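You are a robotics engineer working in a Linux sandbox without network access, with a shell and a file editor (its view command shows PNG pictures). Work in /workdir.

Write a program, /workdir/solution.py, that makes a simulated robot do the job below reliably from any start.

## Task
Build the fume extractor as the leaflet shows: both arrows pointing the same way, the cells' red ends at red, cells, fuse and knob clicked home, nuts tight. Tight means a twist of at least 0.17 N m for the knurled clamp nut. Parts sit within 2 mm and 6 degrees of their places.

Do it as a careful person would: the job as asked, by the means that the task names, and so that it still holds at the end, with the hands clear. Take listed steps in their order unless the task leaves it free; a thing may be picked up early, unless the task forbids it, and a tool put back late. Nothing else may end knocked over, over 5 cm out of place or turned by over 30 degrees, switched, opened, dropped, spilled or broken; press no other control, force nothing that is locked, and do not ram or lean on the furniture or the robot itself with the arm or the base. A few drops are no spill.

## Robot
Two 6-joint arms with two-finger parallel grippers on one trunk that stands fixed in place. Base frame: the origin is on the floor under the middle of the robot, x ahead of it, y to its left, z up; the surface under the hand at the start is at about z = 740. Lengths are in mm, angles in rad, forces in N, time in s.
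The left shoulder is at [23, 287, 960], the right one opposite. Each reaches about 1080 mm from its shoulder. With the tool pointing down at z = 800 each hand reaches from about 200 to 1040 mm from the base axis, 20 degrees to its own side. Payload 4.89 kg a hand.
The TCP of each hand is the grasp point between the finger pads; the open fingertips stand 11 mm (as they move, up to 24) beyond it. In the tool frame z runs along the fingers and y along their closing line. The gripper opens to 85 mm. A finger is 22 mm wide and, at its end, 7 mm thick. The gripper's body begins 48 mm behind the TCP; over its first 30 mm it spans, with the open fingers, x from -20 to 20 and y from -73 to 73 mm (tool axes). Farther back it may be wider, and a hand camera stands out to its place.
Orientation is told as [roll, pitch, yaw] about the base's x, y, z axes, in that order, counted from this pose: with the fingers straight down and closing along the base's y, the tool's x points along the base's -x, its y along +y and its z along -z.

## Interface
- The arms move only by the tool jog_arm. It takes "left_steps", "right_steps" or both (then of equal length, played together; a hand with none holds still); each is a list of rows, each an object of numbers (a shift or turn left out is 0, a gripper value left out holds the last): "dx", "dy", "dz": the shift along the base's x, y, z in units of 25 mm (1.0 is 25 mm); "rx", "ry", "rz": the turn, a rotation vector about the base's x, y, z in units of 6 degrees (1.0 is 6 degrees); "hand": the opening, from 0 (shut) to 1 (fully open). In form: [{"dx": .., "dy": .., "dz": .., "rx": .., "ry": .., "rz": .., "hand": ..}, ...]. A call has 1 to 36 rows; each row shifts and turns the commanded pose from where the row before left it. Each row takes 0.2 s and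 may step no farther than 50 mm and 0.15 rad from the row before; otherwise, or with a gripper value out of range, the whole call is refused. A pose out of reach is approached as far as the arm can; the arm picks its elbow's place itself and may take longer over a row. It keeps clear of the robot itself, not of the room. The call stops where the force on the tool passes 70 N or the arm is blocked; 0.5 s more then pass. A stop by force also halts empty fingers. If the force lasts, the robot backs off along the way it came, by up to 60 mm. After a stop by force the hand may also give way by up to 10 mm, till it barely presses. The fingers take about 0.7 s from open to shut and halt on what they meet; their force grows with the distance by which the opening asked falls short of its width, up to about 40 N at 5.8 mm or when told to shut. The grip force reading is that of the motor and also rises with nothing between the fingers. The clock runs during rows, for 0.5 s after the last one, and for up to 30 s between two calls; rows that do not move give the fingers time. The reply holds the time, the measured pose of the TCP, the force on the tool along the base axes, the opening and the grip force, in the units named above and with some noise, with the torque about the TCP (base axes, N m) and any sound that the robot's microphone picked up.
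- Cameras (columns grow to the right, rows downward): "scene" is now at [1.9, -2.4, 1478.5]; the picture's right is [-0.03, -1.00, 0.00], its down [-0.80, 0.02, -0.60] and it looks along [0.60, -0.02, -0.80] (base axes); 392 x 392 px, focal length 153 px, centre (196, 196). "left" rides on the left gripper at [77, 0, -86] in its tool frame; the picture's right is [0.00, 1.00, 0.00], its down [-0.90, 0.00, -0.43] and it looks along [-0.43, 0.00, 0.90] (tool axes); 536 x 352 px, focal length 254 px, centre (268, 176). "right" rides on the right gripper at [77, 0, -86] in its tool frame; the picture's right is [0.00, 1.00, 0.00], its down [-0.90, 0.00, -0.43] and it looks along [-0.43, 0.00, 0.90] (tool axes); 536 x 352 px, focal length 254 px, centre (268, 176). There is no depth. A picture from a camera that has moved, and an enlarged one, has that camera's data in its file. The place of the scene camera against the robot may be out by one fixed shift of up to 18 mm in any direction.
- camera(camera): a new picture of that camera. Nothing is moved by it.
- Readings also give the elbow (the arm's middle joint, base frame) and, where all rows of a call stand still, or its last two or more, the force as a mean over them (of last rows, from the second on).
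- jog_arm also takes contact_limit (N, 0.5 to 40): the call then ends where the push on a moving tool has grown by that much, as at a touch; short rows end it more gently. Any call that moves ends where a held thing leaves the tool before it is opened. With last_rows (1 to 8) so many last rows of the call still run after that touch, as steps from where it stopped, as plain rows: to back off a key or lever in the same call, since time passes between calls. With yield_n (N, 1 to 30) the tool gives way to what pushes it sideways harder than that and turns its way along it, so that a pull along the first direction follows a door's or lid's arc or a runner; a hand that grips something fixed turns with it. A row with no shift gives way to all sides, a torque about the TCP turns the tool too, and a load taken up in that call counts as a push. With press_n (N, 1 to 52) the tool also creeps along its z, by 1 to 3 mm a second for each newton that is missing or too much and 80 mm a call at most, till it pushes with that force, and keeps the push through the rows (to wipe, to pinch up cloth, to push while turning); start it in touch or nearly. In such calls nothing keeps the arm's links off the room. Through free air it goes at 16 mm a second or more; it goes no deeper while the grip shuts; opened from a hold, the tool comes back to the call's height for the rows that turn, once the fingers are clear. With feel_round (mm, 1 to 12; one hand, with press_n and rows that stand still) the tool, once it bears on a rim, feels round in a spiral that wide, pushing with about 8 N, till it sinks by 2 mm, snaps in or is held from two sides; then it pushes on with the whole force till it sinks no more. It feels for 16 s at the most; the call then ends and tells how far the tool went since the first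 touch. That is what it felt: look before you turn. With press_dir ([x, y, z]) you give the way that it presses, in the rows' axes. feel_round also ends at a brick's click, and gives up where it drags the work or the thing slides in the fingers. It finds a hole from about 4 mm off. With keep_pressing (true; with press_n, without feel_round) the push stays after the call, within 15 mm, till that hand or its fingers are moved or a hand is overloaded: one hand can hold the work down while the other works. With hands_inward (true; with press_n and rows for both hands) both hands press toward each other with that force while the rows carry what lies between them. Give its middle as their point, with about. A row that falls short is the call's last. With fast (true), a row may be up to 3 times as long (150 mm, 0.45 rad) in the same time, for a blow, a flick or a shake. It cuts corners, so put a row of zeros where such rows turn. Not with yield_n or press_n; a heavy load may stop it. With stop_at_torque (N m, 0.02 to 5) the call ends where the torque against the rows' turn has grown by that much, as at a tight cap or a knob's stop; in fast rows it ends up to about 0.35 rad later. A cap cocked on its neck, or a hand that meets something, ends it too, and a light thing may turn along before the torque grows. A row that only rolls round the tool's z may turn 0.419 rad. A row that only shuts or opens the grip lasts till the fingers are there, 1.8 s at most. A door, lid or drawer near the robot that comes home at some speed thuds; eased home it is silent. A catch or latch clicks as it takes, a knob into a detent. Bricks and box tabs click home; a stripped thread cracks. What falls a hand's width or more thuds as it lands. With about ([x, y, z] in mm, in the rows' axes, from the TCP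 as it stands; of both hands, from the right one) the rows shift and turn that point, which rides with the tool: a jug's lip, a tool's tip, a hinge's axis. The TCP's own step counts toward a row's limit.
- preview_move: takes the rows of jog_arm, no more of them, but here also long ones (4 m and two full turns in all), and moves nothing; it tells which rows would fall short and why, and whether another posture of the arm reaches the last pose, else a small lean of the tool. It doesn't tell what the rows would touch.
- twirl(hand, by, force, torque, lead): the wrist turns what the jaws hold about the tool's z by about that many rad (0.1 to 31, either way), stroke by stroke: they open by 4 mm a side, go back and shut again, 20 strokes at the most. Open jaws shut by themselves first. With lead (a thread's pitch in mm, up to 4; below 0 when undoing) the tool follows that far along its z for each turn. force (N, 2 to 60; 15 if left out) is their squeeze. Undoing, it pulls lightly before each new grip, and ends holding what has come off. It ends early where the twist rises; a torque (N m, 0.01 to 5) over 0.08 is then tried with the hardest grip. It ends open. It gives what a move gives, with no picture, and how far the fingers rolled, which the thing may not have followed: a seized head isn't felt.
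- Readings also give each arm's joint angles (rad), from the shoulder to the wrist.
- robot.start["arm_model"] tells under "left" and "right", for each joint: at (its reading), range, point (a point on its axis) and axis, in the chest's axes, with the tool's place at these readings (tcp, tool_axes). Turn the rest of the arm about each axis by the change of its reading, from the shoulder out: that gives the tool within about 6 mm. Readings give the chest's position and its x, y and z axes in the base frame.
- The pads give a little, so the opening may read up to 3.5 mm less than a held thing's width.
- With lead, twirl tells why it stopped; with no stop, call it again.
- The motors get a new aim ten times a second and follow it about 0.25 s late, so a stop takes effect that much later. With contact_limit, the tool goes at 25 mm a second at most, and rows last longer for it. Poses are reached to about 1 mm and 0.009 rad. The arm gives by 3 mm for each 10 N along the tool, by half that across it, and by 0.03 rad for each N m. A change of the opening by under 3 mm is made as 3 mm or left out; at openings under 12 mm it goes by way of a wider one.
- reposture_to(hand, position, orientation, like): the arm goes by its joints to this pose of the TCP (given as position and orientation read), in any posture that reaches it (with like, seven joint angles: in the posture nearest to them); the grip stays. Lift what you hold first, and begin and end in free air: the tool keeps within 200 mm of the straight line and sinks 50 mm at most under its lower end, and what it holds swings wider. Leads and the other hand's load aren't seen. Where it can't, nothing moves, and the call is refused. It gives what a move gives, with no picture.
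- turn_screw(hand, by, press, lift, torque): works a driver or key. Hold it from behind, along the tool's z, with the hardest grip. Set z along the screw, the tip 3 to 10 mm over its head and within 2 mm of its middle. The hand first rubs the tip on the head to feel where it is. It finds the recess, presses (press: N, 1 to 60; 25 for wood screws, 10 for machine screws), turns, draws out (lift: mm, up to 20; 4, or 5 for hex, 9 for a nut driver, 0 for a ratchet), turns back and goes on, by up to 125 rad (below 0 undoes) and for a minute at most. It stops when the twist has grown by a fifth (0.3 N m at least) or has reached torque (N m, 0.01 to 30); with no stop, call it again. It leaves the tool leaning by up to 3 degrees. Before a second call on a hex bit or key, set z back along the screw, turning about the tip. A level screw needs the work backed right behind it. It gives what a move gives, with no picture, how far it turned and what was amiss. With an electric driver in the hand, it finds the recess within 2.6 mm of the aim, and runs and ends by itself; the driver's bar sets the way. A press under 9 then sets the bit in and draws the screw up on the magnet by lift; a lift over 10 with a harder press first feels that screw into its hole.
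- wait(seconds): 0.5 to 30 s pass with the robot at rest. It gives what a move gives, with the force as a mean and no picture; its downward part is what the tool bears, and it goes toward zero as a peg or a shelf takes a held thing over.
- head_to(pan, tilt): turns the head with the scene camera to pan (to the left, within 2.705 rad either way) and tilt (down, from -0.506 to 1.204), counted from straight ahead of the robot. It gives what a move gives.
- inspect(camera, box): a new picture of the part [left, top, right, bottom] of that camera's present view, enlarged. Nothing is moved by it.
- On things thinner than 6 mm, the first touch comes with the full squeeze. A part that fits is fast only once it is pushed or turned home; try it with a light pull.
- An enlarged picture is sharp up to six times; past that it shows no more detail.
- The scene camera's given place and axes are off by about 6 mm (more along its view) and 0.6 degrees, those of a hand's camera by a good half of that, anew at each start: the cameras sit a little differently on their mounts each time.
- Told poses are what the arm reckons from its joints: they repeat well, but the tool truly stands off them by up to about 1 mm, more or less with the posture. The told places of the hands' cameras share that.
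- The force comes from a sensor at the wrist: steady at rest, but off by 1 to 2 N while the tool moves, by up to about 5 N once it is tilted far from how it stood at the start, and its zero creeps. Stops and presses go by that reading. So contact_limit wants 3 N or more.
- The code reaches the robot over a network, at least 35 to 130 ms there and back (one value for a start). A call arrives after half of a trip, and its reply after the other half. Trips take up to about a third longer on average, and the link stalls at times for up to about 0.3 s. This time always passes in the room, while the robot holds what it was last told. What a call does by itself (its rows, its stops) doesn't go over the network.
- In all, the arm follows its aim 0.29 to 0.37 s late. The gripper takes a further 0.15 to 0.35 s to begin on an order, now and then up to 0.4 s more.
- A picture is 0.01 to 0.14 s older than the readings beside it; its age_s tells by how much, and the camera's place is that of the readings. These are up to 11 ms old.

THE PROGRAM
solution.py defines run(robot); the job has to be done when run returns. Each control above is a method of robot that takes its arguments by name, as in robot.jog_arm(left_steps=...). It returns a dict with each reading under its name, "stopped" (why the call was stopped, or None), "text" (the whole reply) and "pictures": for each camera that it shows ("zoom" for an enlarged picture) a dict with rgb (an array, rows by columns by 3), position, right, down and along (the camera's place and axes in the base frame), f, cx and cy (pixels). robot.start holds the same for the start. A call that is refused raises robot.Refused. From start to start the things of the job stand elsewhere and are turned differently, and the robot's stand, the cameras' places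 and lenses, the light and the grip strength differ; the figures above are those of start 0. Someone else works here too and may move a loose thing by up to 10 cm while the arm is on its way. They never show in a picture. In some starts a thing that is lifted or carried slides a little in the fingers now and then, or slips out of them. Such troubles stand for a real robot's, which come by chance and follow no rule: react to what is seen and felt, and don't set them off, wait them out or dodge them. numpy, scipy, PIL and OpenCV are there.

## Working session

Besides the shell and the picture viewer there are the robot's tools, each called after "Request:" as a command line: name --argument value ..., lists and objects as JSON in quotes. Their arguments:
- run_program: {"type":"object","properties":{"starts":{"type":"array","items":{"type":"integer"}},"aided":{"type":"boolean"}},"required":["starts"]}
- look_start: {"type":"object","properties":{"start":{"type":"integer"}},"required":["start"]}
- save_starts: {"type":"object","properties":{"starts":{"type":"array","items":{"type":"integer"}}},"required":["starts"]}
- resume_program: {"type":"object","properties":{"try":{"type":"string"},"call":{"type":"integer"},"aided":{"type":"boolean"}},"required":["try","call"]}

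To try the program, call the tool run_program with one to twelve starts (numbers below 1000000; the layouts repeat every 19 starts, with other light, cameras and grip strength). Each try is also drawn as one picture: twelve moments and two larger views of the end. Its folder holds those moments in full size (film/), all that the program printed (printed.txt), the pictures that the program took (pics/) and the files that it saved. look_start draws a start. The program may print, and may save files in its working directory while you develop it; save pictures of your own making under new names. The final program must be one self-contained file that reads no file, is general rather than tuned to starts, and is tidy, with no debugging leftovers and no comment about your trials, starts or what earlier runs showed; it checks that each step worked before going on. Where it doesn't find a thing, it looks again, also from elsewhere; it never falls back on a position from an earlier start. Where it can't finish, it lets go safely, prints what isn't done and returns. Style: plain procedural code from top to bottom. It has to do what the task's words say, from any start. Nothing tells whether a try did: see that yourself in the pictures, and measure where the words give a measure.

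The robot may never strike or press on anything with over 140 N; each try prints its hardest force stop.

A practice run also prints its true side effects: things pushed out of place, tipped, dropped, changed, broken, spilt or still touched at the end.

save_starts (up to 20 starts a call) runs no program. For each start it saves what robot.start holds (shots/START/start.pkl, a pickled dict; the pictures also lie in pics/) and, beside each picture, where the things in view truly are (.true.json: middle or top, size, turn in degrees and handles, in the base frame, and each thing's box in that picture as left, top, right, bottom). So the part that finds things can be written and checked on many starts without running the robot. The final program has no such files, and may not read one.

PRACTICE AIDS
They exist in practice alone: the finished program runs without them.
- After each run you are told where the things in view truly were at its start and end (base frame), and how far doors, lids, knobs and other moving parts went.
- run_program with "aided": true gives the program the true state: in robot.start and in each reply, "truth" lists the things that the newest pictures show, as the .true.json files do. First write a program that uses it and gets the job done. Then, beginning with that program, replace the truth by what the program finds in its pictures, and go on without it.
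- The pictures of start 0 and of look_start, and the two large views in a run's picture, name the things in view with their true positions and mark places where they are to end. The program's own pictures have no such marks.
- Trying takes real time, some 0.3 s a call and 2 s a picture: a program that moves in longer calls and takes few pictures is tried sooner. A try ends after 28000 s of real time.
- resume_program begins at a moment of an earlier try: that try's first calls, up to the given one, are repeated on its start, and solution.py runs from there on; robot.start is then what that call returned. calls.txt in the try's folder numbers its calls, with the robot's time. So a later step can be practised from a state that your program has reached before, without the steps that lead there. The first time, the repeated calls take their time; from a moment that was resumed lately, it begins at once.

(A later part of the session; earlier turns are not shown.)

```bash
cd /workdir; cat src/g_plan.py
```

```text
# ---------------------------------------------------------------- choosing how to take a part and set it down

BACK = 14.0  # how far the fingers go in and out along their length
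PUSH = hold(np.zeros(3), X, -Z, 0)[0]


def levelled(kind, T):
    """The pose of a lying round part, rolled so that its x axis is level."""
    if kind.round_about is None or kind is NUT or abs(T[2, :3] @ kind.round_about) > 0.7:
        return T
    return min((T @ turn(kind.round_about, degrees) for degrees in range(180)), key=lambda rolled: abs(rolled[2, 0]))


def variants(kind, T):
    return [T @ same for same in kind.alike]


def best_reach(room, hand, poses, way, shorts):
    """The easiest of the part's poses to have the hand at, with the fingers shut on it and open beside it.
    shorts: how far above that pose the hand may stay."""
    options, best = [], SimpleNamespace(cost=np.inf)
    for P in poses:
        T = P @ way.G
        arm = posture(hand, T) if T[2, 2] < -np.cos(np.radians(63)) else None
        if arm is not None and arm.good and posture(hand, shift(z=70) @ T).good:
            camera_low = max(0.0, -T[2, 0])
            cost = angle(T[:3, 2], -Z) / 8 + 6 * camera_low + arm.angles[3] ** 2 / 2 + max(0.0, arm.span - 700) / 25
            options.append((cost, P, T))
    for cost, P, T in sorted(options, key=lambda option: option[0]):
        if cost + 2 >= best.cost:
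            break
        for short, gap in itertools.product(shorts, (6, 4, 2.5)):
            at, wide = shift(z=short) @ T, max(12, round(way.width + 2 * gap)) if way.width else 0
            total = cost + 2 * short + 6 - gap
            if total + 2 >= best.cost:
                continue
            fingers = np.r_[gripper(round(way.width)).fingers, gripper(wide).fingers]
            if clearance(room, carry(at, fingers)) < 0.2:
                continue
            beside = min(clearance(room, carry(shift(z=3) @ at, fingers)),
                         clearance(room, carry(at @ shift(z=-BACK), gripper(wide).fingers)))
            body = min(arm_clearance(room, hand, pose, wide) for pose in (at, at @ shift(z=-BACK)))
            total += 7 / np.clip(beside, 0.1, 3.5) + max(0.0, 6 - body)
            if beside > 0.5 and body >= 2 and total < best.cost:
                best = SimpleNamespace(cost=total, P=P, short=short, wide=wide)
    return best


def spare_holds(kind, T):
    """All manner of holds on a part as it lies at T, good only for moving it to a better place."""
    holds, up, points = [], T[2, :3], kind.crust - kind.middle
    for closing in (X, Y, Z):
        across, ahead = points @ closing, unit(np.cross(closing, up))
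        if abs(closing @ up) > 0.6 or np.ptp(across) > 70:
            continue
        high, half = np.cross(ahead, closing), np.abs(points @ ahead).max()
        faces = [kind.crust[side * across > (side * across).max() - 0.3] for side in (-1, 1)]
        ground, height = kind.middle + (points @ high).min() * high, np.ptp(points @ high)
        rises = (1.3,) if height < 8 else (1.3, height / 3, height - 8)
        for degrees, side, along, rise in itertools.product((0, 30, 55), (-1, 1), np.linspace(6 - half, half + 16, 7), rises):
            for way in leaning(ground + rise * high + side * along * ahead, closing, high, side * ahead, degrees,
                               np.ptp(across), degrees / 6, height < 8):
                tip = way.G @ shift(z=fingertip(way.width))
                pressed = [p[(np.abs(p[:, 0]) < PAD_HALF - 1) & (p[:, 2] < -0.5) & (p[:, 2] > -35)]
                           for p in (carry(inv(tip), face) for face in faces)]
                if all(len(p) > 1 and np.ptp(p, axis=0).max() > 3.5 for p in pressed):
                    lever = np.vstack(pressed).mean(0) - carry(inv(tip), kind.middle)
                    shallow = max(0.0, 5 + np.vstack(pressed)[:, 2].min())
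                    way.cost, way.give = way.cost + np.hypot(lever[0], lever[2]) + 3 * shallow, 0
                    holds.append(way)
    return sorted(holds, key=lambda way: way.cost)


def best_plan(part, poses, goals, shorts, holds):
    """The best hand and hold for bringing the part from one of its like poses to one of the goals, or None."""
    room, best, least = obstacles(part), None, np.inf
    for way, hand in itertools.product(holds, SIDE):
        cost = way.cost + 2 * (S.working != hand) + 15 * S.glare[hand]
        cost += sum(3 * (way is failed) + 3 * (way.width == failed.width) for failed in part.failed)
        if cost + 7 < least:
            take = best_reach(room, hand, poses, way, range(way.give + 1))
            cost += take.cost
            if cost + 4 < least:
                cost += best_reach(room, hand, goals, way, shorts).cost
                if cost < least:
                    best, least = SimpleNamespace(cost=cost, hand=hand, way=way, take=take), cost
    return best


def free_place(part):
    """A roomy place on the table in front of the board, in easy reach of both arms."""
    space = cv2.distanceTransform((obstacles(part)[0] < table_height() + 1).astype(np.uint8), cv2.DIST_L2, 3)
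    places = carry(S.board, [(x, y, -BOARD) for x in (-230, -260, -290) for y in range(-200, 201, 25)])
    return max(places, key=lambda place: min(space[map_cell(place)], 75) - 0.1 * np.linalg.norm(place[:2] - (480, 0)))


def resting_poses(part, up):
    """Poses in which a part can be set down with this axis up. On its side, its top is to point away from the robot."""
    kind = part.kind
    if kind.thick and up is Z:
        return [T for berth in free_berths(kind) for T in variants(kind, berth)]
    rest = upright(up) @ frame(-kind.middle)
    place = frame(free_place(part) - Z * carry(rest, kind.model.hull)[:, 2].min())
    yaws = (0,) if up is kind.round_about else range(120, 241, 30) if up is X else range(0, 360, 30)
    return [T for yaw in yaws for T in variants(kind, place @ turn(Z, yaw) @ rest)]


# ---------------------------------------------------------------- taking, holding and letting go

def grips(hand, width):
    return max(1.2, width - 4.5) < reading(hand, "opening") < width + 2.5


def close_in(hand, grasp, way, wide):
    """Brings the open fingers round the part; for a flat part, till they are just clear of the ground."""
    move(hand, grasp @ shift(z=-BACK), stride=10)
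    if not way.low:
        return not move(hand, grasp, stride=3, rest=2, contact_limit=6) or np.linalg.norm((tool(hand) - grasp)[:3, 3]) < 2
    growth = fingertip(way.width) - fingertip(wide)
    touch = grasp @ shift(z=growth)
    if move(hand, shift(z=2) @ touch, stride=3, rest=2, contact_limit=8):
        return False
    move(hand, shift(z=-5) @ touch, stride=0.5, contact_limit=3)
    move(hand, shift(z=0.6) @ tool(hand) @ shift(z=-growth), rest=1)
    return True


def caught():
    """Whether a light pull shows that the held part is fast in the housing, which would come along if it were lifted."""
    hand = S.held.hand
    start = tool(hand)
    if np.abs(carry(inv(S.housing) @ held_pose(), S.held.kind.middle)[:2]).max() > 80:
        return False
    move(hand, shift(z=5) @ start, stride=2, rest=3)
    fast = felt(hand)[2] < -2.2
    if fast:
        move(hand, start, stride=2)
    return fast


def take(part, plan):
    """Picks the part up. Where it has been moved meanwhile, or is missed, the hand comes away empty."""
    hand, way, kind, lifted = plan.hand, plan.way, part.kind, shift(z=plan.take.short)
    if not approach(hand, lifted @ plan.take.P @ way.G @ shift(z=-BACK - 6), plan.take.wide):
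        return False
    view = picture(hand, carry(part.T, kind.model.hull), 8)
    level = frame(kind.middle, plan.take.P[:3, :3].T)
    found = settle(kind, plan.take.P, [view], things(part), (1, 1, 0.3, 0.3, 0.3, 1), pivot=level)
    if found.worth < 0.4 * part.worth and (found.support < 0.45 or found.count < 60):
        return False
    if close_in(hand, lifted @ found.T @ way.G, way, plan.take.wide):
        set_grip(hand, 0)
    if not grips(hand, way.width):
        let_go(plan.take.wide)
        return False
    G = inv(found.T) @ tool(hand)
    if way.width == kind.thick:  # a plate squeezed by its faces lies flat on the pads
        G = axes(G[:3, 3], way.G[:3, 1], G[:3, 2] * (1, 0, 1))
    S.held = SimpleNamespace(kind=kind, hand=hand, width=way.width, G=G @ shift(y=inv(G)[1] @ [*kind.middle, 1]))
    lose(part, found.T)
    return not caught() and not move(hand, shift(z=22) @ tool(hand), stride=6) and grips(hand, way.width)


def check_hold():
    """Measures in new pictures how the part sits in the fingers. Tells whether it is still there."""
    held, kind, hand = S.held, S.held.kind, S.held.hand
    if not grips(hand, held.width):
        return False
    hull, others = carry(held_pose(), kind.model.hull), things()
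    views = [picture(hand, hull, 9)] + side_views(hull)
    pads = tool(hand) @ shift(z=fingertip(held.width) - 5)
    slid = [about(pads[:3, 3], turn(pads[:3, 1], degrees), held_pose()) for degrees in range(-24, 25, 4)]
    rough = best_match(match(kind.model, kind.paint, T, views, 1.2, (8, 0, 8), others, pads[:3, :3]) for T in slid)
    skew = 0.01 if held.width == kind.thick else 0.6
    kept, moved = (settle(kind, T, views, others, play * np.array([1, 0.4, 1, skew, 2.5, skew]), pivot=inv(T) @ pads)
                   for T, play in ((held_pose(), 0.4), (rough, 1.5)))
    found = moved if moved.worth > kept.worth + 0.02 else kept
    if found.worth > 0.2:
        held.G = inv(found.T) @ tool(hand)
    return found.worth > 0.2


def let_go(wide):
    S.held = None
    set_grip(S.working, wide)
    move(S.working, tool(S.working) @ shift(z=-BACK), stride=7)


def put_down(part):
    """Sets down whatever is in the fingers, the right way up if the hand can manage that."""
    held, hand, kind = S.held, S.held.hand, part.kind
    set_grip(hand, 0)
    room, wide = obstacles(), min(FULL_OPENING, opening(hand) + 12)
    if reading(hand, "opening") > 1.2 and not caught():
        for up in kind.ups + [held_pose()[2, :3]]:
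            reach = best_reach(room, hand, resting_poses(part, up), held, range(0, 12, 2))
            if reach.cost < np.inf and travel(hand, shift(z=40) @ reach.P @ held.G):
                wide = max(reach.wide, opening(hand) + 5)
                break
        else:
            travel(hand, frame(free_place(part) + 80 * Z - held_pose()[:3, 3]) @ tool(hand))
        points, in_the_rack = carry(held_pose(), kind.crust), up is Z and kind.thick
        gap = 40 if in_the_rack else (points[:, 2] - room[0][map_cell(points)]).min()
        if gap < 7 or not move(hand, shift(z=6 - gap) @ tool(hand), stride=5, rest=2, contact_limit=8):
            move(hand, shift(z=-14) @ tool(hand), stride=1, contact_limit=3)
        if in_the_rack and carry(inv(S.board) @ held_pose(), kind.crust)[:, 2].min() > 6 and grips(hand, held.width):
            feel_round(hand, 3)
    points = carry(held_pose(), kind.crust)
    fall = 0 if grips(hand, held.width) else (points[:, 2] - room[0][map_cell(points)]).min()
    part.T = part.last = shift(z=-fall) @ held_pose()
    let_go(wide)


def best_shove(part, hand):
    """The way to slide the part to where it has the most room, or None: pushed from the side, or, a plate, drawn by its top."""
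    room, crowded, fingers = obstacles(part), obstacles(), gripper(0).fingers
    flat = part.kind.thick and abs(part.T[2, 1]) > 0.8
    points, floor = carry(shift(z=3 if flat else 1.5) @ part.T, part.kind.crust), cv2.erode(room[0], np.ones((3, 3)))
    foot = np.r_[points.mean(0)[:2], points[:, 2].min()]
    spaces = [cv2.distanceTransform((room[0] < level).astype(np.uint8), cv2.DIST_L2, 3) for level in (foot[2], foot[2] + 40)]
    ways = [(False, 0), (False, -6), (False, 6)] + ([(True, 0)] if flat else [])
    options = []
    for heading, spin, (drawn, aside) in itertools.product(spins(Z, 24), spins(Z, 4), ways):
        way = heading[:3, 0]
        back = ((points - foot) @ way).min()
        spots = [shift(z=up) for up in range(2, 50, 3)] if drawn else [shift(back - gap, aside) for gap in (8, 10, 13)]
        starts = (frame(foot) @ heading @ spot @ spin @ PUSH.G for spot in spots)
        start = next((T for T in starts if clearance(crowded, carry(T, fingers)) > 1.2), None)
        for length in range(0, 0 if start is None else 30 if drawn else 60, 5):
            T, moved = frame(length * way) @ start, points + length * way
            blocked = (moved[:, 2] < floor[map_cell(moved)]).any()
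            falls = floor[map_cell(moved.mean(0))] < floor[map_cell(foot)] - 2 and not drawn
            if blocked or falls or clearance(room, carry(T, fingers)) < 1 or arm_clearance(room, hand, T, 0) < 2:
                break
            gain = sum(min(space[map_cell(moved)].min(), most) for space, most in zip(spaces, (25, 45)))
            cost = length / 20 + abs(aside) / 3 + abs(posture(hand, T).angles[3]) + 3 * drawn
            options += [SimpleNamespace(worth=gain - cost, start=start, way=length * way, drawn=drawn)] * (length >= 10)
    return max(options, key=lambda option: option.worth, default=None)


def shove(part):
    """Slides a part that the fingers cannot get round into the open. Tells whether it found a way."""
    hand = hands_for(part.T[:3, 3])[0]
    plan = best_shove(part, hand)
    if plan is not None and approach(hand, plan.start, 0):
        if plan.drawn:
            move(hand, shift(z=-12) @ plan.start, stride=1, contact_limit=3)
            move(hand, frame(plan.way) @ tool(hand), stride=2, press_n=4, press_dir=[0, 0, -1])
        else:
            move(hand, frame(plan.way) @ plan.start, stride=2, contact_limit=5)
        part.T = frame((tool(hand) - plan.start)[:3, 3] * (1, 1, 0)) @ part.T
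        move(hand, frame(BACK * Z - 3 * unit(plan.way) * (not plan.drawn)) @ tool(hand), stride=7)
    return plan is not None


def moving_plan(part):
    """A plan for setting the part down in the open, as near to the right way up as can be or else as it lies, or None."""
    kind, T = part.kind, levelled(part.kind, part.T)
    in_the_open = np.linalg.norm(free_place(part) - carry(T, kind.middle)) < 60
    for spare, up in [*itertools.product((False, True), kind.ups)] + ([] if in_the_open else [(True, T[2, :3])]):
        poses, holds = ([T], spare_holds(kind, T)) if spare else (variants(kind, T), kind.holds)
        plan = best_plan(part, poses, resting_poses(part, up), range(3), holds)
        if plan is not None:
            return plan
    return None


def in_the_way(part):
    """A loose neighbour without which the part could be moved, or None."""
    for other in loose_parts():
        T = other.T
        if other is not part and T is not None and cdist(carry(T, other.kind.crust), carry(part.T, part.kind.crust)).min() < 40:
            other.T = None
            plan = moving_plan(part)
            other.T = T
            if plan is not None:
                return other
    return None


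def rearrange(part):
    """Turns over or moves a part that cannot be built in as it lies, or else its neighbour. Tells whether it found a way."""
    moved, plan = part, moving_plan(part)
    if plan is None:
        moved = in_the_way(part)
        plan = moving_plan(moved) if moved is not None and study(moved, FAIR) else None
    if plan is None:
        return shove(part)
    if not take(moved, plan):
        moved.failed.append(plan.way)
    if S.held is not None:
        put_down(moved)
    return True
```

```bash
cd /workdir; cat src/h_jobs.py
```

```text
# ---------------------------------------------------------------- building a part in

def step(name, kind, seat, entry, rest=0.0, shorts=(0,), force=0):
    """seat: the part's place in the housing's axes. entry: how high above it the part first meets its guides.
    rest: how high it sits before it is fastened. shorts: how far above the seat it may be let go. force: what clicks it home."""
    return SimpleNamespace(name=name, kind=kind, seat=seat, entry=entry, rest=rest, shorts=shorts, force=force,
                           fast=False, pushes=0)


def slot_step(name, kind, slot):
    return step(name, kind, shift(DUCT_X, SLOTS[slot][0], 34), 61, shorts=range(0, 30 if kind.thick else 7))


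STEPS = [slot_step("fan", FAN, 1), slot_step("dust filter", DUST, 4), slot_step("pleated filter", PLEATED, 3),
         slot_step("carbon filter", CARBON, 2), slot_step("outlet guard", GUARD, 0), slot_step("inlet guard", GUARD, 5),
         step("inner cell", CELL, shift(*HOLDERS[0], 17) @ shift(y=0.7), 15, 7, range(0, 7, 2), 16),
         step("outer cell", CELL, shift(*HOLDERS[1], 17) @ shift(y=0.7), 15, 7, range(0, 7, 2), 16),
         step("fuse", FUSE, shift(*SOCKET, 25.6), 6.5, 1.2, range(3), 26),
         step("knob", KNOB, shift(*SHAFT, 25.2), 10.1, 1, range(3), 16),
         step("cover", COVER, shift(DUCT_X, 0, 65.3), 8.5),
         step("near nut", NUT, shift(*STUDS[0], 69.3), 5, 3.8), step("far nut", NUT, shift(*STUDS[1], 69.3), 5, 3.8)]
TIGHT = 0.24


def height_over(seat):
    middle = S.held.kind.middle
    return carry(inv(S.housing) @ held_pose(), middle)[2] - carry(seat, middle)[2]


def line_up(seat, height):
    """Brings the held part to a height above its seat, and corrects by sight till it stands right over it or touches."""
    hand, hull = S.held.hand, S.held.kind.model.hull
    for _ in range(4):
        goal = S.housing @ shift(z=height) @ seat @ S.held.G
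        if move(hand, shift(z=4) @ goal, stride=10) or move(hand, goal, stride=4, rest=3):
            return False
        if not check_housing() or not check_hold():
            return False
        error = carry(inv(S.housing) @ held_pose(), hull) - carry(shift(z=height) @ seat, hull)
        if (np.abs(error) < (0.4, 0.4, 1.2)).all() or np.linalg.norm(felt(hand)) > 3:
            break
    return True


def sink(seat, entry, lowest):
    """Lowers the held part into its guides till it meets something or has come down to the lowest height."""
    hand = S.held.hand
    for height, stride, limit in ((entry - 6, 1, 4), (lowest + 5, 4, 8), (lowest, 1, 4)):
        way_down = height_over(seat) - max(height, lowest)
        if way_down > 0.5 and move(hand, shift(z=-way_down) @ tool(hand), stride=stride, contact_limit=limit):
            break
    return height_over(seat)


def coaxial(G):
    """Whether a nut held this way turns about its own axis with the wrist."""
    return angle(G[:3, 2], -Z) < 4 and np.linalg.norm((G @ [0, 0, fingertip(23) - 5, 1])[:2]) < 1.2


def put_in(part, job):
    """Carries the held part to its seat, fastens it if the hold allows, and lets go. Tells whether it got in."""
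    held, hand = S.held, S.held.hand
    shorts = [*job.shorts, job.shorts[-1] + 1]
    put = best_reach(obstacles(), hand, variants(job.kind, S.housing @ job.seat), held, shorts)
    if put.cost == np.inf or not travel(hand, shift(z=job.entry + 16) @ put.P @ held.G, rest=2):
        return False
    if not check_housing() or not check_hold() or (job.kind is NUT and not coaxial(held.G)):
        return False
    near = [P for P in variants(job.kind, S.housing @ job.seat) if np.linalg.norm(difference(inv(P) @ held_pose())[3:]) < 0.6]
    put = best_reach(obstacles(), hand, near, held, shorts)
    if put.cost == np.inf:
        return False
    seat, lowest, clicks = inv(S.housing) @ put.P, put.short or -2, S.clicks
    enough = max(job.rest, put.short) + 2.5
    for attempt in range(3):
        if not line_up(seat, job.entry + 3):
            return False
        height = sink(seat, job.entry, lowest)
        if height > enough and attempt and job.kind is not NUT and grips(hand, held.width):
            feel_round(hand, 2)
            height = sink(seat, job.entry, lowest)
        if not grips(hand, held.width):
            return False
        if height < enough or caught():
            break
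        move(hand, shift(z=job.entry + 7 - height_over(seat)) @ tool(hand), stride=6)
    else:
        return False
    if job.kind is NUT:
        job.fast = screw_down(hand)
    elif S.clicks > clicks:
        job.fast = True
    elif job.force and put.short == 0 and angle(tool(hand)[:3, 2], -Z) < 32:
        job.fast = press(hand, (job.force, 26))
    part.T, job.pushes = S.housing @ seat, 0
    let_go(put.wide if job.kind is not NUT else opening(hand))
    return True


def bring(part, job):
    """Takes the part and builds it in, or else leaves it lying better. Tells whether there was any way to take it."""
    holds = [way for way in job.kind.holds if job.kind is not NUT or coaxial(way.G)]
    poses = variants(job.kind, levelled(job.kind, part.T))
    plan = best_plan(part, poses, variants(job.kind, S.housing @ job.seat), job.shorts, holds)
    if plan is None:
        return rearrange(part)
    job.fast = False
    if not (take(part, plan) and put_in(part, job)):
        part.failed.append(plan.way)
        if S.held is not None:
            put_down(part)
    return True


def screw_down(hand):
    """Twirls the nut under the fingers. Tells whether it got tight."""
    for _ in range(4):
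        stopped = call("twirl", hand=hand, by=24, torque=TIGHT, lead=0.8)["stopped"]
        if stopped:
            return "rose to the torque" in stopped
    return False


def fasten(part, job):
    """Comes back to a part that sits in its guides: screws a nut down, and pushes any other home with the shut fingers."""
    hand, room = S.working, obstacles(part)
    if job.kind is NUT:
        way, poses = NUT.holds[0], variants(NUT, S.housing @ shift(z=misfit(part, job)[1]) @ job.seat)
    else:
        top = np.r_[carry(part.T, job.kind.middle)[:2], carry(part.T, job.kind.model.hull)[:, 2].max()]
        way, poses = PUSH, [frame(top, S.housing[:3, :3]) @ spin for spin in spins(Z, 8)]
    reach = best_reach(room, hand, poses, way, range(2))
    if reach.cost == np.inf or not approach(hand, reach.P @ way.G @ shift(z=-BACK if job.kind is NUT else -6), reach.wide):
        return
    if job.kind is NUT:
        job.fast = close_in(hand, reach.P @ way.G, way, reach.wide) and screw_down(hand)
    else:
        move(hand, tool(hand) @ shift(z=12), stride=1, contact_limit=4)
        press(hand, (job.force, 26, 36) if job.force else (8,))
        job.fast = True
    move(hand, tool(hand) @ shift(z=-BACK), stride=7)


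def misfit(part, job):
    """How far the part is off its seat: sideways, upward, and in degrees."""
    kind, T = job.kind, inv(S.housing) @ part.T
    offset = carry(T, kind.middle) - carry(job.seat, kind.middle)
    if kind.round_about is not None:
        tilt = angle(T[:3, :3] @ kind.round_about, job.seat[:3, :3] @ kind.round_about)
    else:
        tilt = np.degrees(min(np.linalg.norm(difference(inv(job.seat) @ V)[3:]) for V in variants(kind, T)))
    return np.hypot(offset[0], offset[1]), offset[2], tilt


def build_in(job):
    """Goes on from whatever it sees till a part sits fast in the seat. Tells whether it does."""
    searches = 0
    for _ in range(24):
        parts = [part for part in loose_parts() if part.kind is job.kind]
        if any(part.T is None for part in parts) and searches < 6:
            searches += 1
            survey(job.kind)
        parts = [part for part in parts if part.T is not None]
        if not parts and searches == 6:
            return False
        part = min(parts, key=lambda part: misfit(part, job)[0] + 15 * len(part.failed), default=None)
        if part is None or not study(part, 0.55 if searches < 3 else 0.4):
            continue
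        if misfit(part, job)[0] < 10:
            check_housing()
        sideways, up, tilt = misfit(part, job)
        if sideways < 5 and up < 1.5 + 0.4 * job.pushes and tilt < 5 + job.pushes and (job.fast or not job.rest):
            part.built = True
            return True
        if sideways < 5 and tilt < 15 and up < max(job.rest + 2.5, job.entry - 6) and job.pushes < 3:
            job.pushes += 1
            fasten(part, job)
        elif not bring(part, job) or (part.T is not None and misfit(part, job)[0] > 5 and len(part.failed) % 4 == 3):
            lose(part, part.T)
    return False


def run(robot):
    wake(robot)
    if not get_ready():
        print("Not done: nothing is built, for the housing was not found.")
        return
    S.parts = [SimpleNamespace(kind=job.kind, T=None, last=None, worth=0.0, built=False, failed=[]) for job in STEPS]
    left = list(STEPS)
    while left and build_in(left[0]):
        left.pop(0)
    park(S.working)
    print("Not done: " + ", ".join(job.name for job in left) + "." if left else "The fume extractor is built.")
```

```bash
cd /workdir; cat src/e_room.py src/f_start.py
```

```text
# ---------------------------------------------------------------- what is in the way

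MAP_CORNER, MAP_SIZE, REACHES = np.array([-480, -700]), (900, 1400), np.array([0, 1, 2, 3, 4, 6, 9])
SHARED, SIDE_WALL, BACK_WALL = 330.0, 735.0, 330.0  # how far from the board's middle an arm may go: across, outward, ahead
SHOULDER = 275.0  # how near it may come to the other arm's first axis
LINK_SKIN = 50 * np.r_[ring(1, 0, sides=10), ring(0.7, -0.7, sides=8), [-Z]]


def things(without=None):
    """The models and poses of all that is known to lie about."""
    return [(HOUSING, S.housing), (FIXTURES, S.board), (LEAFLET, S.board)] + [
        (part.kind.model, part.T) for part in S.parts if part is not without and part.T is not None]


def map_cell(points):
    cell = np.round(np.asarray(points)[..., :2] - S.board[:2, 3] - MAP_CORNER).astype(int)
    return np.clip(cell[..., 0], 0, MAP_SIZE[0] - 1), np.clip(cell[..., 1], 0, MAP_SIZE[1] - 1)


def map_places(x, y):
    return np.stack(np.meshgrid(x, y, indexing="ij"), -1) + S.board[:2, 3] + MAP_CORNER


def table_height():
    return S.board[2, 3] - BOARD


def obstacles(without=None):
    """The height of everything, millimetre by millimetre, and the greatest height within each of the reaches."""
    heights = S.cloth + np.float32(table_height())
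    for model, T in things(without):
        for corners, planes in zip(model.corners, model.planes):
            corners, normals = carry(T, corners), planes[:, :3] @ T[:3, :3].T
            x, y = map_cell(corners)
            covered = np.zeros((np.ptp(x) + 1, np.ptp(y) + 1), np.uint8)
            cv2.fillConvexPoly(covered, cv2.convexHull(np.c_[y - y.min(), x - x.min()].astype(np.int32)), 1)
            up = normals[:, 2] > 0.2
            places = map_places(np.arange(x.min(), x.max() + 1), np.arange(y.min(), y.max() + 1))
            tops = ((normals @ T[:3, 3] - planes[:, 3])[up] - places @ normals[up, :2].T) / normals[up, 2]
            region = heights[x.min():x.max() + 1, y.min():y.max() + 1]
            np.maximum(region, covered * np.minimum(tops.min(2, initial=9999), corners[:, 2].max()), out=region)
    return np.array([cv2.dilate(heights, cv2.getStructuringElement(cv2.MORPH_ELLIPSE, (2 * r + 1,) * 2)) for r in REACHES])


def clearance(room, points):
    """About how near the points come to anything, up to the largest reach; below 0 if they are inside."""
    x, y = map_cell(points)
    above = (points[:, 2] - room[:, x, y]).min(1)
    return min(above[0], REACHES[-1], np.hypot(REACHES[:-1], np.maximum(above[1:], 0)).min())


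def arm_clearance(room, hand, T, width):
    """The clearance of the gripper's body and the arm's links; below 0 also where the arm cannot or may not go."""
    arm = posture(hand, T)
    if not arm.good:
        return -1.0
    spine = np.vstack([np.linspace(a, b, 2 + int(np.linalg.norm(b - a) / 30)) for a, b in arm.links])
    points = np.r_[carry(T, gripper(width).body), (spine[:, None] + LINK_SKIN).reshape(-1, 3)]
    outward = SIDE[hand] * (points[:, 1] - S.board[1, 3])
    if outward.min() < -SHARED or outward.max() > SIDE_WALL or points[:, 0].max() > S.board[0, 3] + BACK_WALL:
        return -1.0
    return min(clearance(room, points), np.linalg.norm((points - shoulder_of(OTHER[hand]))[:, :2], axis=1).min() - SHOULDER)


def in_free_air(room, hand, T, width, load=np.zeros((0, 3))):
    lower = shift(z=-8) @ T
    return arm_clearance(room, hand, lower, width) > 5 and clearance(room, carry(lower, np.r_[gripper(width).fingers, load])) > 8


def fly(hand, goal, width=None, rest=0):
    """Takes the tool to the goal: straight up as far as needed, across, and straight down. Tells whether it got there."""
    room, start, widest = obstacles(), tool(hand), max(jaws(hand), round(width or 0))
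    load = np.zeros((0, 3)) if S.held is None else carry(inv(S.held.G), S.held.kind.crust)
    lowest = min(start[2, 3], goal[2, 3])
    for level in np.arange(lowest, max(lowest + 1, table_height() + 300), 15):
        up, over = (shift(z=max(0, level - T[2, 3])) @ T for T in (start, goal))
        if all(in_free_air(room, hand, T, widest, load) for T in [up] + between(hand, up, over, 20)):
            break
    if up[2, 3] > start[2, 3] and move(hand, up, stride=30):
        return False
    stopped = move(hand, over, width=width, rest=rest if over[2, 3] == goal[2, 3] else 0)
    if not stopped and over[2, 3] > goal[2, 3]:
        stopped = move(hand, goal, stride=25, rest=rest)
    S.idle_force = reading(hand, "contact_force")
    return not stopped and np.linalg.norm((tool(hand) - goal)[:3, 3]) < 4


def felt(hand):
    """The force on the resting tool, counted from what it read in free air."""
    return reading(hand, "contact_force") - S.idle_force


def park(hand):
    """Takes the hand aside, to where its camera looks at the housing."""
    fly(hand, aimed(carry(S.board, 70 * Z), 650, -68 * SIDE[hand], 35), FULL_OPENING, rest=2)


def travel(hand, goal, width=None, rest=0):
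    """Makes this the working hand, and takes it to the goal."""
    if S.working != hand:
        park(S.working)
        S.working = hand
    return fly(hand, goal, width, rest)


def approach(hand, goal, width=None):
    """Travels to the goal, the last of the way down slowly and ready to stop at a touch."""
    return travel(hand, shift(z=35) @ goal, width) and not move(hand, goal, stride=5, rest=2, contact_limit=10)


# ---------------------------------------------------------------- taking pictures

def view_of(camera, shot):
    rgb = np.asarray(shot["rgb"])
    R = Rotation.from_matrix(np.stack([shot["right"], shot["down"], shot["along"]], 1)).as_matrix()
    smooth = cv2.GaussianBlur((rgb * S.gain[camera]).astype(np.float32), (0, 0), 0.7)
    blinds = [(gripper(jaws(OTHER[camera])).whole, tool(OTHER[camera]), 1.0), (gripper(jaws(camera)).blind, tool(camera), 1.0)]
    return SimpleNamespace(camera=camera, rgb=rgb, smooth=smooth, told=frame(shot["position"], R), f=shot["f"],
                           middle=np.array([shot["cx"], shot["cy"]]), blinds=blinds, grain=3.0, maps={})


def viewpoint(hand, T):
    """Where a picture would be taken from with the tool at T."""
    shot = S.robot.start["pictures"][hand]
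    return SimpleNamespace(camera=hand, rgb=shot["rgb"], told=T @ PLACE[hand], f=shot["f"],
                           middle=np.array([shot["cx"], shot["cy"]]), blinds=[(gripper(jaws(hand)).blind, T, 1.0)])


def picture(hand, points=None, border=0.0):
    """A new view from a hand's camera, enlarged round the points and a border (mm) if there are any."""
    if points is None:
        shot = call("camera", camera=hand)["pictures"][hand]
    else:
        wide = viewpoint(hand, tool(hand))
        size = np.array(wide.rgb.shape[1::-1])
        pixels = np.clip(project(wide, np.vstack([points + border * step for step in (X, -X, Y, -Y, Z, -Z)])), 0, size)
        span = size * np.clip((np.ptp(pixels, axis=0) / size).max(), 1 / 6, 1)
        corner = np.clip((pixels.min(0) + pixels.max(0) - span) / 2, 0, size - span)
        shot = call("inspect", camera=hand, box=np.r_[corner, corner + span].tolist())["pictures"]["zoom"]
    R = np.stack([shot["right"], shot["down"], shot["along"]], 1)
    S.offset[hand] = (frame(shot["position"], R) @ inv(PLACE[hand]))[:3, 3] - reading(hand, "position")
    return view_of(hand, shot)


def aimed(point, distance, yaw, tilt=0.0):
    """The tool's pose that puts a point a little above the middle of the picture, clear of the fingers."""
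    T = turn(Z, yaw) @ turn(Y, -tilt) @ DOWN
    return frame(point - carry(T @ CAMERA, (0, -0.07 * distance, distance))) @ T


def hands_for(point):
    """Both hands, the better first: that on the point's side, or the working one if the point is near the middle.
    One whose camera is dazzled gives way where the other has the point in easy reach."""
    aside = point[1] - S.board[1, 3]
    hand = S.working if abs(aside) < 100 else "left" if aside > 0 else "right"
    easy = abs(aside) < 215 and np.linalg.norm((point - shoulder_of(OTHER[hand]))[:2]) < 760
    return [hand, OTHER[hand]][::-1 if easy and S.glare[hand] > S.glare[OTHER[hand]] + 0.3 else 1]


def outlooks(hand, room, spots, size, others, used):
    """The poses from which a hand can look at the spots round a part, from a yaw not used yet, each with its cost."""
    options = []
    for yaw, tilt, distance in itertools.product(range(-150, 151, 30), (0, 15), (150 + size, 210 + size)):
        T = aimed(spots[:-1].mean(0), distance, yaw, tilt)
        if all(abs(yaw - other) >= 60 for other in used) and in_free_air(room, hand, T, jaws(hand)):
            shown = len(unhidden(viewpoint(hand, T), spots, np.arange(len(spots)), others))
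            swing = abs(abs(yaw - used[-1]) - 90) if used else abs(yaw)
            options.append(SimpleNamespace(cost=swing - 30 * shown + distance - tilt, hand=hand, yaw=yaw, T=T))
    return options


def look_at(part):
    """Two close views of the part's place, from well apart directions."""
    point, size = carry(part.T, part.kind.middle), part.kind.size
    hands, room, others, views, used = hands_for(point), obstacles(), things(part), [], []
    spots = point + 0.3 * size * np.r_[ring(1, 0, sides=6), [Z]]
    for _ in range(2):
        options = outlooks(hands[0], room, spots, size, others, used) or outlooks(hands[1], room, spots, size, others, used)
        if not options:
            break
        best = min(options, key=lambda option: option.cost)
        used.append(best.yaw)
        travel(best.hand, best.T, rest=2)
        views.append(picture(best.hand, spots, 0.45 * size + 8))
    return views


# ---------------------------------------------------------------- finding the housing and truing the cameras

def biggest_blob(mask):
    count, _, stats, middles = cv2.connectedComponentsWithStats(mask.astype(np.uint8))
    return middles[1 + stats[1:, cv2.CC_STAT_AREA].argmax()] if count > 1 else None


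def pads_seen(hand):
    """The pose of the hand's own pads in its camera."""
    pads = gripper(opening(hand)).pads
    view = picture(hand, carry(tool(hand), pads.hull), 9)
    view.blinds = []
    paint = [("black", *skin(solid)) for solid in pads.corners[:2]]
    rough = match(pads, paint, tool(hand), [view], 1.2, (6, 6, 6))[1]
    found = fit(pads, rough, [view], (4, 4, 4, 0.4, 0.4, 0.4), (2, 1.2, 0.7, 0.5))
    return SimpleNamespace(seen=inv(eye_of(view)) @ found.T, told=view.told, support=found.support)


def housing_in(view, step, slack):
    """Fits the housing to the view, from about where it was; with a step (mm), after a search round that place."""
    others = things()[1:] + ([] if S.held is None else [(S.held.kind.model, held_pose())])
    rough = match(HOUSING, (), S.housing, [view], step, (4, 4, 4), others)[1] if step else S.housing
    found = fit(HOUSING, rough, [view], slack, (2.5, 1.5, 1, 0.6), others)
    return SimpleNamespace(T=found.T, seen=inv(eye_of(view)) @ found.T, told=view.told, support=found.support)


def check_housing():
    """Measures the housing's small play anew with the working hand's camera. Tells whether it is still there."""
    S.housing = S.sites[S.working]
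    view = picture(S.working, carry(S.housing, HOUSING.hull), 10)
    found = housing_in(view, 0, (0.25, 0.25, 0.08, 0.02, 0.02, 0.12))
    if found.support > 0.25:
        S.housing = found.T
    return found.support > 0.25


def side_views(points):
    """The waiting hand's view of the points, set right by where it shows the housing."""
    view = picture(OTHER[S.working], np.r_[points, carry(S.housing, HOUSING.hull)], 6)
    found = housing_in(view, 1.5, (3, 3, 3, 0.3, 0.3, 0.3))
    view.told = S.housing @ inv(found.T) @ view.told
    return [view] if found.support > 0.25 else []


def place_camera(hand, offsets):
    """Sets the camera's told place on the tool: of its offsets from the tool's readings, the share that turned with the tool."""
    A = np.vstack([np.c_[T[:3, :3], np.eye(3)] for T, _ in offsets] + [0.3 * np.eye(6)])
    b = np.concatenate([offset for _, offset in offsets] + [np.zeros(6)])
    PLACE[hand] = frame(np.linalg.solve(A.T @ A, A.T @ b)[:3]) @ PLACE[hand]


def true_camera(hand, pads, sightings):
    """Sets the camera's mount so that it sees the pads on the hand, and the housing in one place from everywhere."""
    ray = axes(5 * Z, Y, 5 * Z - CAMERA[:3, 3])

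    def errors(x):
        mount, housing = nudge(x[:6]), S.housing @ nudge(x[6:])
        rows = [x[:6] / (5, 5, 5, 0.008, 0.008, 0.008)]
        rows += [difference(inv(ray) @ PLACE[hand] @ mount @ p.seen @ ray) / (0.1, 0.1, 0.4, 0.01, 0.01, 0.01) for p in pads]
        rows += [difference(inv(housing) @ s.told @ mount @ s.seen) / (0.5, 0.5, 0.6, 0.003, 0.003, 0.002) for s in sightings]
        return np.concatenate(rows)

    x = least_squares(errors, np.zeros(12), loss="soft_l1", x_scale=np.tile(np.repeat([1, 0.005], 3), 2)).x
    MOUNT[hand] = nudge(x[:6])
    S.housing = S.sites[hand] = S.housing @ nudge(x[6:])
    S.board = S.housing @ shift(z=-FEET)


def find_housing():
    """The housing's pose, if a hand's camera shows it from where it is."""
    paint = [("orange", *skin(HOUSING.corners[0])), ("black", *skin(HOUSING.corners[1]))]
    for view in sorted((picture(hand) for hand in SIDE), key=lambda view: -tint(view, "orange").sum()):
        pixel = biggest_blob(cv2.morphologyEx(tint(view, "orange"), cv2.MORPH_OPEN, np.ones((3, 3))))
        if pixel is not None:
            place = on_level(view, pixel, TABLE + 30) - 20 * Z
            rough = [match(HOUSING, paint, frame(place) @ turn(Z, yaw), [view], 5, (9, 9, 2)) for yaw in range(0, 360, 6)]
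            T = match(HOUSING, paint, best_match(rough), [view], 2, (3, 3, 4))[1]
            found = fit(HOUSING, T, [view], (5, 5, 5, 0.5, 0.5, 3))
            if found.support > 0.25:
                return found.T
    return None


def wake(robot):
    S.robot, S.now, S.working, S.held, S.parts, S.misses, S.clicks = robot, robot.start, "right", None, [], [], 0
    S.offset, S.sites, S.gain, S.glare, S.cloth = {}, {}, {}, {}, np.zeros(MAP_SIZE, np.float32)
    for hand in SIDE:
        table = np.reshape(robot.start["pictures"][hand]["rgb"][:200], (-1, 3))
        S.gain[hand], S.glare[hand] = 190 / np.median(table, 0), np.mean(table.min(1) > 250)
        PLACE[hand], MOUNT[hand], S.offset[hand] = CAMERA, np.eye(4), np.zeros(3)


def get_ready():
    """Finds the housing and trues both cameras on it. Tells whether that worked."""
    pads = {hand: [pads_seen(hand)] for hand in SIDE}
    S.housing = S.board = np.eye(4)
    for hand in SIDE:
        true_camera(hand, pads[hand], [])
    found = find_housing()
    for ahead, aside in ((560, 180), (460, 260), (660, 260)):
        if found is None:
            for hand in SIDE:
                move(hand, shift(ahead, SIDE[hand] * aside, TABLE + 380) @ DOWN, rest=2)
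            found = find_housing()
    if found is None:
        return False
    S.housing = S.board = found
    for hand in SIDE:
        sightings, offsets = [], []
        for yaw, tilt in ((-90, 0), (-45, 15), (0, 0), (45, 15), (90, 0)):
            goal = aimed(carry(S.housing, 30 * Z), 240, yaw, tilt)
            if in_free_air(obstacles(), hand, goal, 85) and travel(hand, goal, rest=3):
                sightings.append(housing_in(picture(hand, carry(S.housing, HOUSING.hull), 10), 2.0, (3, 3, 3, 1, 1, 1)))
                offsets.append((tool(hand), S.offset[hand]))
        sightings = [sighting for sighting in sightings if sighting.support > 0.3]
        if len(sightings) < 2:
            return False
        place_camera(hand, offsets)
        pads[hand].append(pads_seen(hand))
        true_camera(hand, [p for p in pads[hand] if p.support > 0.3], sightings)
    return True


# ---------------------------------------------------------------- finding the loose parts

LOOKOUTS = [(10, -170, 70), (-110, 0, 0), (10, 170, -70), (-190, -200, -20), (-190, 200, 20),
            (50, 0, 110), (50, 0, -110), (60, 280, 10), (60, -280, -10), (-260, 0, 90)]
SEARCH_ORDER = [CELL, CARBON, DUST, COVER, FAN, KNOB, FUSE, NUT, PLEATED, GUARD]
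SURE, FAIR, POOR = 0.7, 0.5, 0.3  # how well a find agrees with the pictures


def loose_parts():
    return [part for part in S.parts if not part.built]


def lose(part, last):
    """Notes that it is no longer known where the part is."""
    part.T, part.worth, part.last = None, 0.0, last


def silhouette(view, models, grow=2):
    """Where the view shows these models."""
    mask, eye = np.zeros(view.rgb.shape[:2], np.uint8), inv(eye_of(view))
    for model, T, *_ in models:
        for corners in model.corners:
            corners = carry(T, corners)
            if carry(eye, corners)[:, 2].min() > 5:
                cv2.fillConvexPoly(mask, cv2.convexHull(np.clip(project(view, corners), -9999, 9999).astype(np.int32)), 1)
    return cv2.dilate(mask, np.ones((2 * grow + 1,) * 2)) > 0


def cloth_in(view):
    """Large coloured patches that are no part of the kit."""
    mask = (tint(view, "cloth") > tint(view, "blue")) & ~silhouette(view, things() + view.blinds)
    width = int(view.f * 22 / (view.told[2, 3] - table_height()))
    seeds = cv2.erode(mask.astype(np.uint8), np.ones((width, width))) > 0
    labels = cv2.connectedComponents(cv2.morphologyEx(mask.astype(np.uint8), cv2.MORPH_OPEN, np.ones((5, 5))))[1]
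    return np.isin(labels, labels[seeds]) & (labels > 0)


def map_cloth(views):
    """Notes where cloth lies about, as heaps that rise from their edges."""
    places = map_places(np.arange(0, MAP_SIZE[0], 2), np.arange(0, MAP_SIZE[1], 2))
    points = np.dstack([places, np.full(places.shape[:2], table_height() + 3)])
    yes, no = np.zeros((2, *places.shape[:2]), bool)
    for view in views:
        pixels = project(view, points)
        shown = inside(view, pixels) & (sample(silhouette(view, things()[2:] + view.blinds).astype(np.uint8), pixels) == 0)
        cloth = sample(cloth_in(view).astype(np.uint8), pixels) > 0
        yes, no = yes | shown & cloth, no | shown & ~cloth
    inward = 2 * cv2.distanceTransform((yes & ~no).astype(np.uint8), cv2.DIST_L2, 3)
    S.cloth = cv2.resize(np.minimum(1.3 * inward, 75), MAP_SIZE[::-1])


def lying_at(kind, rests, origin, ray, heights):
    """The poses in which the part might lie with its middle on a line that runs down from the origin:
    on what is under its middle, and on what it would meet first."""
    middles = origin + ray * np.arange(1200.0)[:, None]
    middles, poses = middles[middles[:, 2] < table_height() + 150], []
    for rest in rests:
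        points = carry(rest, kind.crust - kind.middle)
        under = np.argmax(middles[:, 2] + points[:, 2].min() < heights[map_cell(middles)] + 1)
        swept = middles[under::-4, None] + points
        back = 4 * np.flatnonzero((swept[..., 2] < heights[map_cell(swept)]).any(1)).max(initial=0)
        poses += [frame(middles[under] - up * ray) @ rest @ frame(-kind.middle) for up in (0, back)[:1 + (back > 15)]]
    return poses


def edge_on(kind, T, view):
    """Whether this is a plate seen from its edge, when any rib looks like it."""
    return bool(kind.thick) and abs(T[:3, 1] @ unit(T[:3, 3] - view.told[:3, 3])) < 0.3


def taken(point, within):
    """Whether a known part has its middle near the point."""
    return any(np.linalg.norm(carry(part.T, part.kind.middle) - point) < within for part in S.parts if part.T is not None)


def missed(kind, T):
    """Whether a close look has found no such part there."""
    return any(other is kind and np.linalg.norm(point - carry(T, kind.middle)) < 10 for other, point in S.misses)


def free_berths(kind):
    """The poses that a part has in those of the board's places for it which hold no known part."""
    return [S.board @ T for T in kind.berths if not taken(carry(S.board @ T, kind.middle), 20)]


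def in_sight(view, points):
    """The share of the points that lie in the picture and behind no gripper."""
    return len(unhidden(view, points, np.arange(len(points)), ())) / len(points)


def unexplained(kind, view, depth):
    """Where the view shows nothing known that could be taken for such a part.
    depth: 0 leaves out the housing, 1 only its dark electrics when a nut is looked for, 2 nothing of it."""
    alike, covers = ([thing for thing in things() if thing[0] is other.model] for other in (kind, COVER))
    cloth = cv2.dilate(np.uint8(cloth_in(view)), np.ones((5, 5))) > 0
    known = silhouette(view, [*alike, (LEAFLET, S.board), *view.blinds]) | cloth
    if kind in (CELL, FUSE, CARBON, DUST):
        return ~known
    housing = [(HOUSING, S.housing)] if depth == 0 else [(ELECTRICS, S.housing)] if depth == 1 and kind is NUT else []
    return ~known & (~silhouette(view, things()[3:] + housing) | (silhouette(view, covers, 0) & (depth > 0)))


def signs_of(kind, view, depth, width):
    """How much each place of the view stands out like a part this wide: by colour, by darkness or by edges."""
    free = unexplained(kind, view, depth)

    def blurred(image, share):
        return cv2.GaussianBlur(np.float32(image * free), (0, 0), share * width)

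    if kind is NUT:
        inner, outer = (blurred(np.log(view.smooth.max(2) + 5), share) / (blurred(1, share) + 1e-3) for share in (0.25, 0.6))
        return (outer - inner) * blurred(1, 0.25) ** 2 * tint(view, "dark")
    if kind not in (GUARD, PLEATED):
        return blurred(tint(view, kind.paint[0][0]), 0.25) - blurred(tint(view, kind.paint[0][0]), 0.6)
    free &= ~silhouette(view, [(RAISED, S.board)], 3)
    edges = np.array([blurred(np.clip(facing, 0, None), 0.35) for facing in edge_maps(view, 1)])
    return 4 * np.minimum(edges[:4], edges[4:]).max(0)


def likely_poses(kind, view, depth, fallen, room):
    """Sets of rough poses to try: where such a part was last or is kept, then the places where the view suggests one."""
    width = kind.size * view.f / (view.told[2, 3] - table_height())
    signs, peaks = signs_of(kind, view, depth, width), []
    lasts = [part.last for part in loose_parts() if part.kind is kind and part.last is not None]
    yield from ([T] for T in lasts + free_berths(kind))
    for v, u in np.argwhere((signs > 0.03) & (signs == cv2.dilate(signs, np.ones((int(0.6 * width),) * 2)))):
        place = on_level(view, (u + 0.5, v + 0.5), table_height() + 15)
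        x, y, _ = carry(inv(S.board), place)
        away = min((np.linalg.norm(place[:2] - T[:2, 3]) for T in lasts), default=0)
        if -410 < x < 220 and abs(y) < 450:
            peaks.append((signs[v, u] * np.exp(-(away / 300) ** 2), (u + 0.5, v + 0.5)))
    for _, pixel in sorted(peaks, reverse=True)[:0 if kind.thick and not lasts and not depth else 5]:
        poses = lying_at(kind, kind.tumbles if fallen else kind.rests, *sight(view, pixel), room[0])
        yield [T for T in poses if not edge_on(kind, T, view)] or poses


def resting(kind, T, view, room):
    """Slides the pose along the line of sight till the part rests on something, and rates it there."""
    points, floor = carry(T, kind.crust), cv2.erode(room[0], np.ones((5, 5)))
    ray = unit(carry(T, kind.middle) - eye_of(view)[:3, 3])
    for slide in sorted(range(-90, 91), key=abs):
        x, y = map_cell(points + slide * ray)
        heights = points[:, 2] + slide * ray[2]
        if np.mean(heights < floor[x, y] - 0.5) < 0.04 and (heights - room[2, x, y]).min() < 0.5:
            break
    level = frame(kind.middle, T[:3, :3].T)
    found = settle(kind, frame(slide * ray) @ T, [view], things(), (2, 2, 0.1, 3, 3, 3), (1.5, 1, 0.6), level)
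    found.worth *= min(1.0, in_sight(view, carry(found.T, kind.crust)) / 0.9) ** 3
    return found


def seek(kind, view, depth, fallen):
    """Tries to recognise the doubtful parts of a kind in enlarged pictures of the likely places; if fallen, in any pose."""
    parts = [part for part in loose_parts() if part.kind is kind and part.worth < SURE]
    finds = [SimpleNamespace(T=part.T, worth=part.worth) for part in parts if part.T is not None]
    for part in parts:
        part.T, part.worth = None, 0.0
    room = obstacles()
    for poses in likely_poses(kind, view, depth, fallen, room):
        middle, coarse = carry(poses[0], kind.middle), fallen and len(poses) > 1
        spots = middle + kind.size / 4 * box(-1, 1, -1, 1, -0.7, 0.7)
        sure = [np.linalg.norm(carry(found.T, kind.middle) - middle) for found in finds if found.worth >= SURE]
        if len(sure) >= len(parts):
            break
        if min(sure, default=99) > 14 and in_sight(view, spots) == 1 and not taken(middle, 8):
            close = picture(view.camera, spots, (0.85 if coarse else 0.5) * kind.size + 8)
            fits = [resting(kind, found.T, close, room) for found in recognise(kind, poses, [close], things(), 6, coarse)]
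            for found in fits:
                found.worth /= 1 + edge_on(kind, found.T, view)
            if len(poses) == 1:
                fits.append(resting(kind, poses[0], close, room))
            finds.append(best_of(fits))
    for found in sorted(finds, key=lambda found: -found.worth):
        if parts and not missed(kind, found.T) and not taken(carry(found.T, kind.middle), 12):
            if found.worth > FAIR:
                part = parts.pop(0)
                part.T, part.worth = found.T, found.worth
            elif found.worth > POOR:
                S.guesses.append((found.worth, kind, found.T))


def survey(wanted):
    """Looks for all loose parts anew; for those of the wanted kind, from as many places as it takes."""
    views, S.guesses = [], []
    fallen = any(part.kind is wanted and part.last is not None for part in loose_parts())
    for part in loose_parts():
        lose(part, part.last if part.T is None else part.T)
    for count, (x, y, yaw) in enumerate(LOOKOUTS):
        doubtful = [part.kind for part in loose_parts() if part.worth < (SURE if count < 3 else FAIR)]
        kinds = [kind for kind in SEARCH_ORDER if (count < 5 or kind is wanted) and kind in doubtful]
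        point = carry(S.board, (x, y, 0))
        goal = aimed(point, 380, yaw, -10)
        hands = [hand for hand in hands_for(point) if posture(hand, goal).good and SIDE[hand] * y > -215]
        if (kinds or count < 3) and hands and travel(hands[0], goal, FULL_OPENING, rest=2):
            views.append(picture(hands[0]))
            for kind in kinds:
                anyhow = kind is wanted and (fallen or count >= 5)
                seek(kind, views[-1], (anyhow or count >= 3) + (count >= 5), anyhow)
        if count == 2:
            map_cloth(views)
    guesses = sorted((guess for guess in S.guesses if guess[1] is wanted), key=lambda guess: -guess[0])
    for _, _, T in guesses[:4]:
        missing = [part for part in loose_parts() if part.T is None and part.kind is wanted]
        if missing and not missed(wanted, T):
            missing[0].T = T
            study(missing[0], FAIR)
    if not guesses:
        S.misses.clear()


def steadied(kind, T):
    """The pose of a small part, set level if it is so within what can be measured."""
    up = max((side * T[:3, k] for side in (-1, 1) for k in range(3)), key=lambda axis: axis[2])
    if kind.size > 30 or angle(up, Z) > 2.5:
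        return T
    return about(carry(T, kind.middle), nudge(np.r_[0, 0, 0, np.cross(up, Z)]), T)


def sound(kind, fits, room):
    """The best of the fits, those counting half that sink into something or float."""
    floor = cv2.erode(room[0] - S.cloth, np.ones((15, 15)))
    for found in fits:
        points = carry(found.T, kind.crust)
        x, y = map_cell(points)
        found.worth /= 1 + ((points[:, 2] - floor[x, y]).min() < -4 or (points[:, 2] - room[3, x, y]).min() > 5)
    return best_of(fits)


def study(part, least):
    """Measures the part from close by. Tells whether it is there, with at least this agreement."""
    kind, others, first, room = part.kind, things(part), part.T, obstacles(part)
    for _ in range(2):
        middle, views = carry(part.T, kind.middle), look_at(part)
        if not views:
            break
        found = sound(kind, [settle(kind, part.T, views, others)] + recognise(kind, [part.T], views, others, 3), room)
        for rests in (kind.rests, kind.tumbles):
            if rests is kind.rests or found.worth < 0.6:
                rough = lying_at(kind, rests, middle + 200 * Z, -Z, room[0]) + [shift(z=up) @ part.T for up in (-12, 12, 24)]
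                other = sound(kind, recognise(kind, rough, views, others, 5, rests is kind.tumbles), room)
                found = other if other.worth > found.worth + 0.03 else found
        part.T, part.worth = steadied(kind, found.T), found.worth
        if found.worth < POOR or found.worth > 0.8 or np.linalg.norm(carry(part.T, kind.middle) - middle) < 5:
            break
    T, worth = part.T, part.worth
    lose(part, first if part.last is None else part.last)
    if not views or worth < least or taken(carry(T, kind.middle), 8):
        S.misses.append((kind, carry(first, kind.middle)))
        return False
    part.T, part.worth, part.last = T, worth, T
    return True
```

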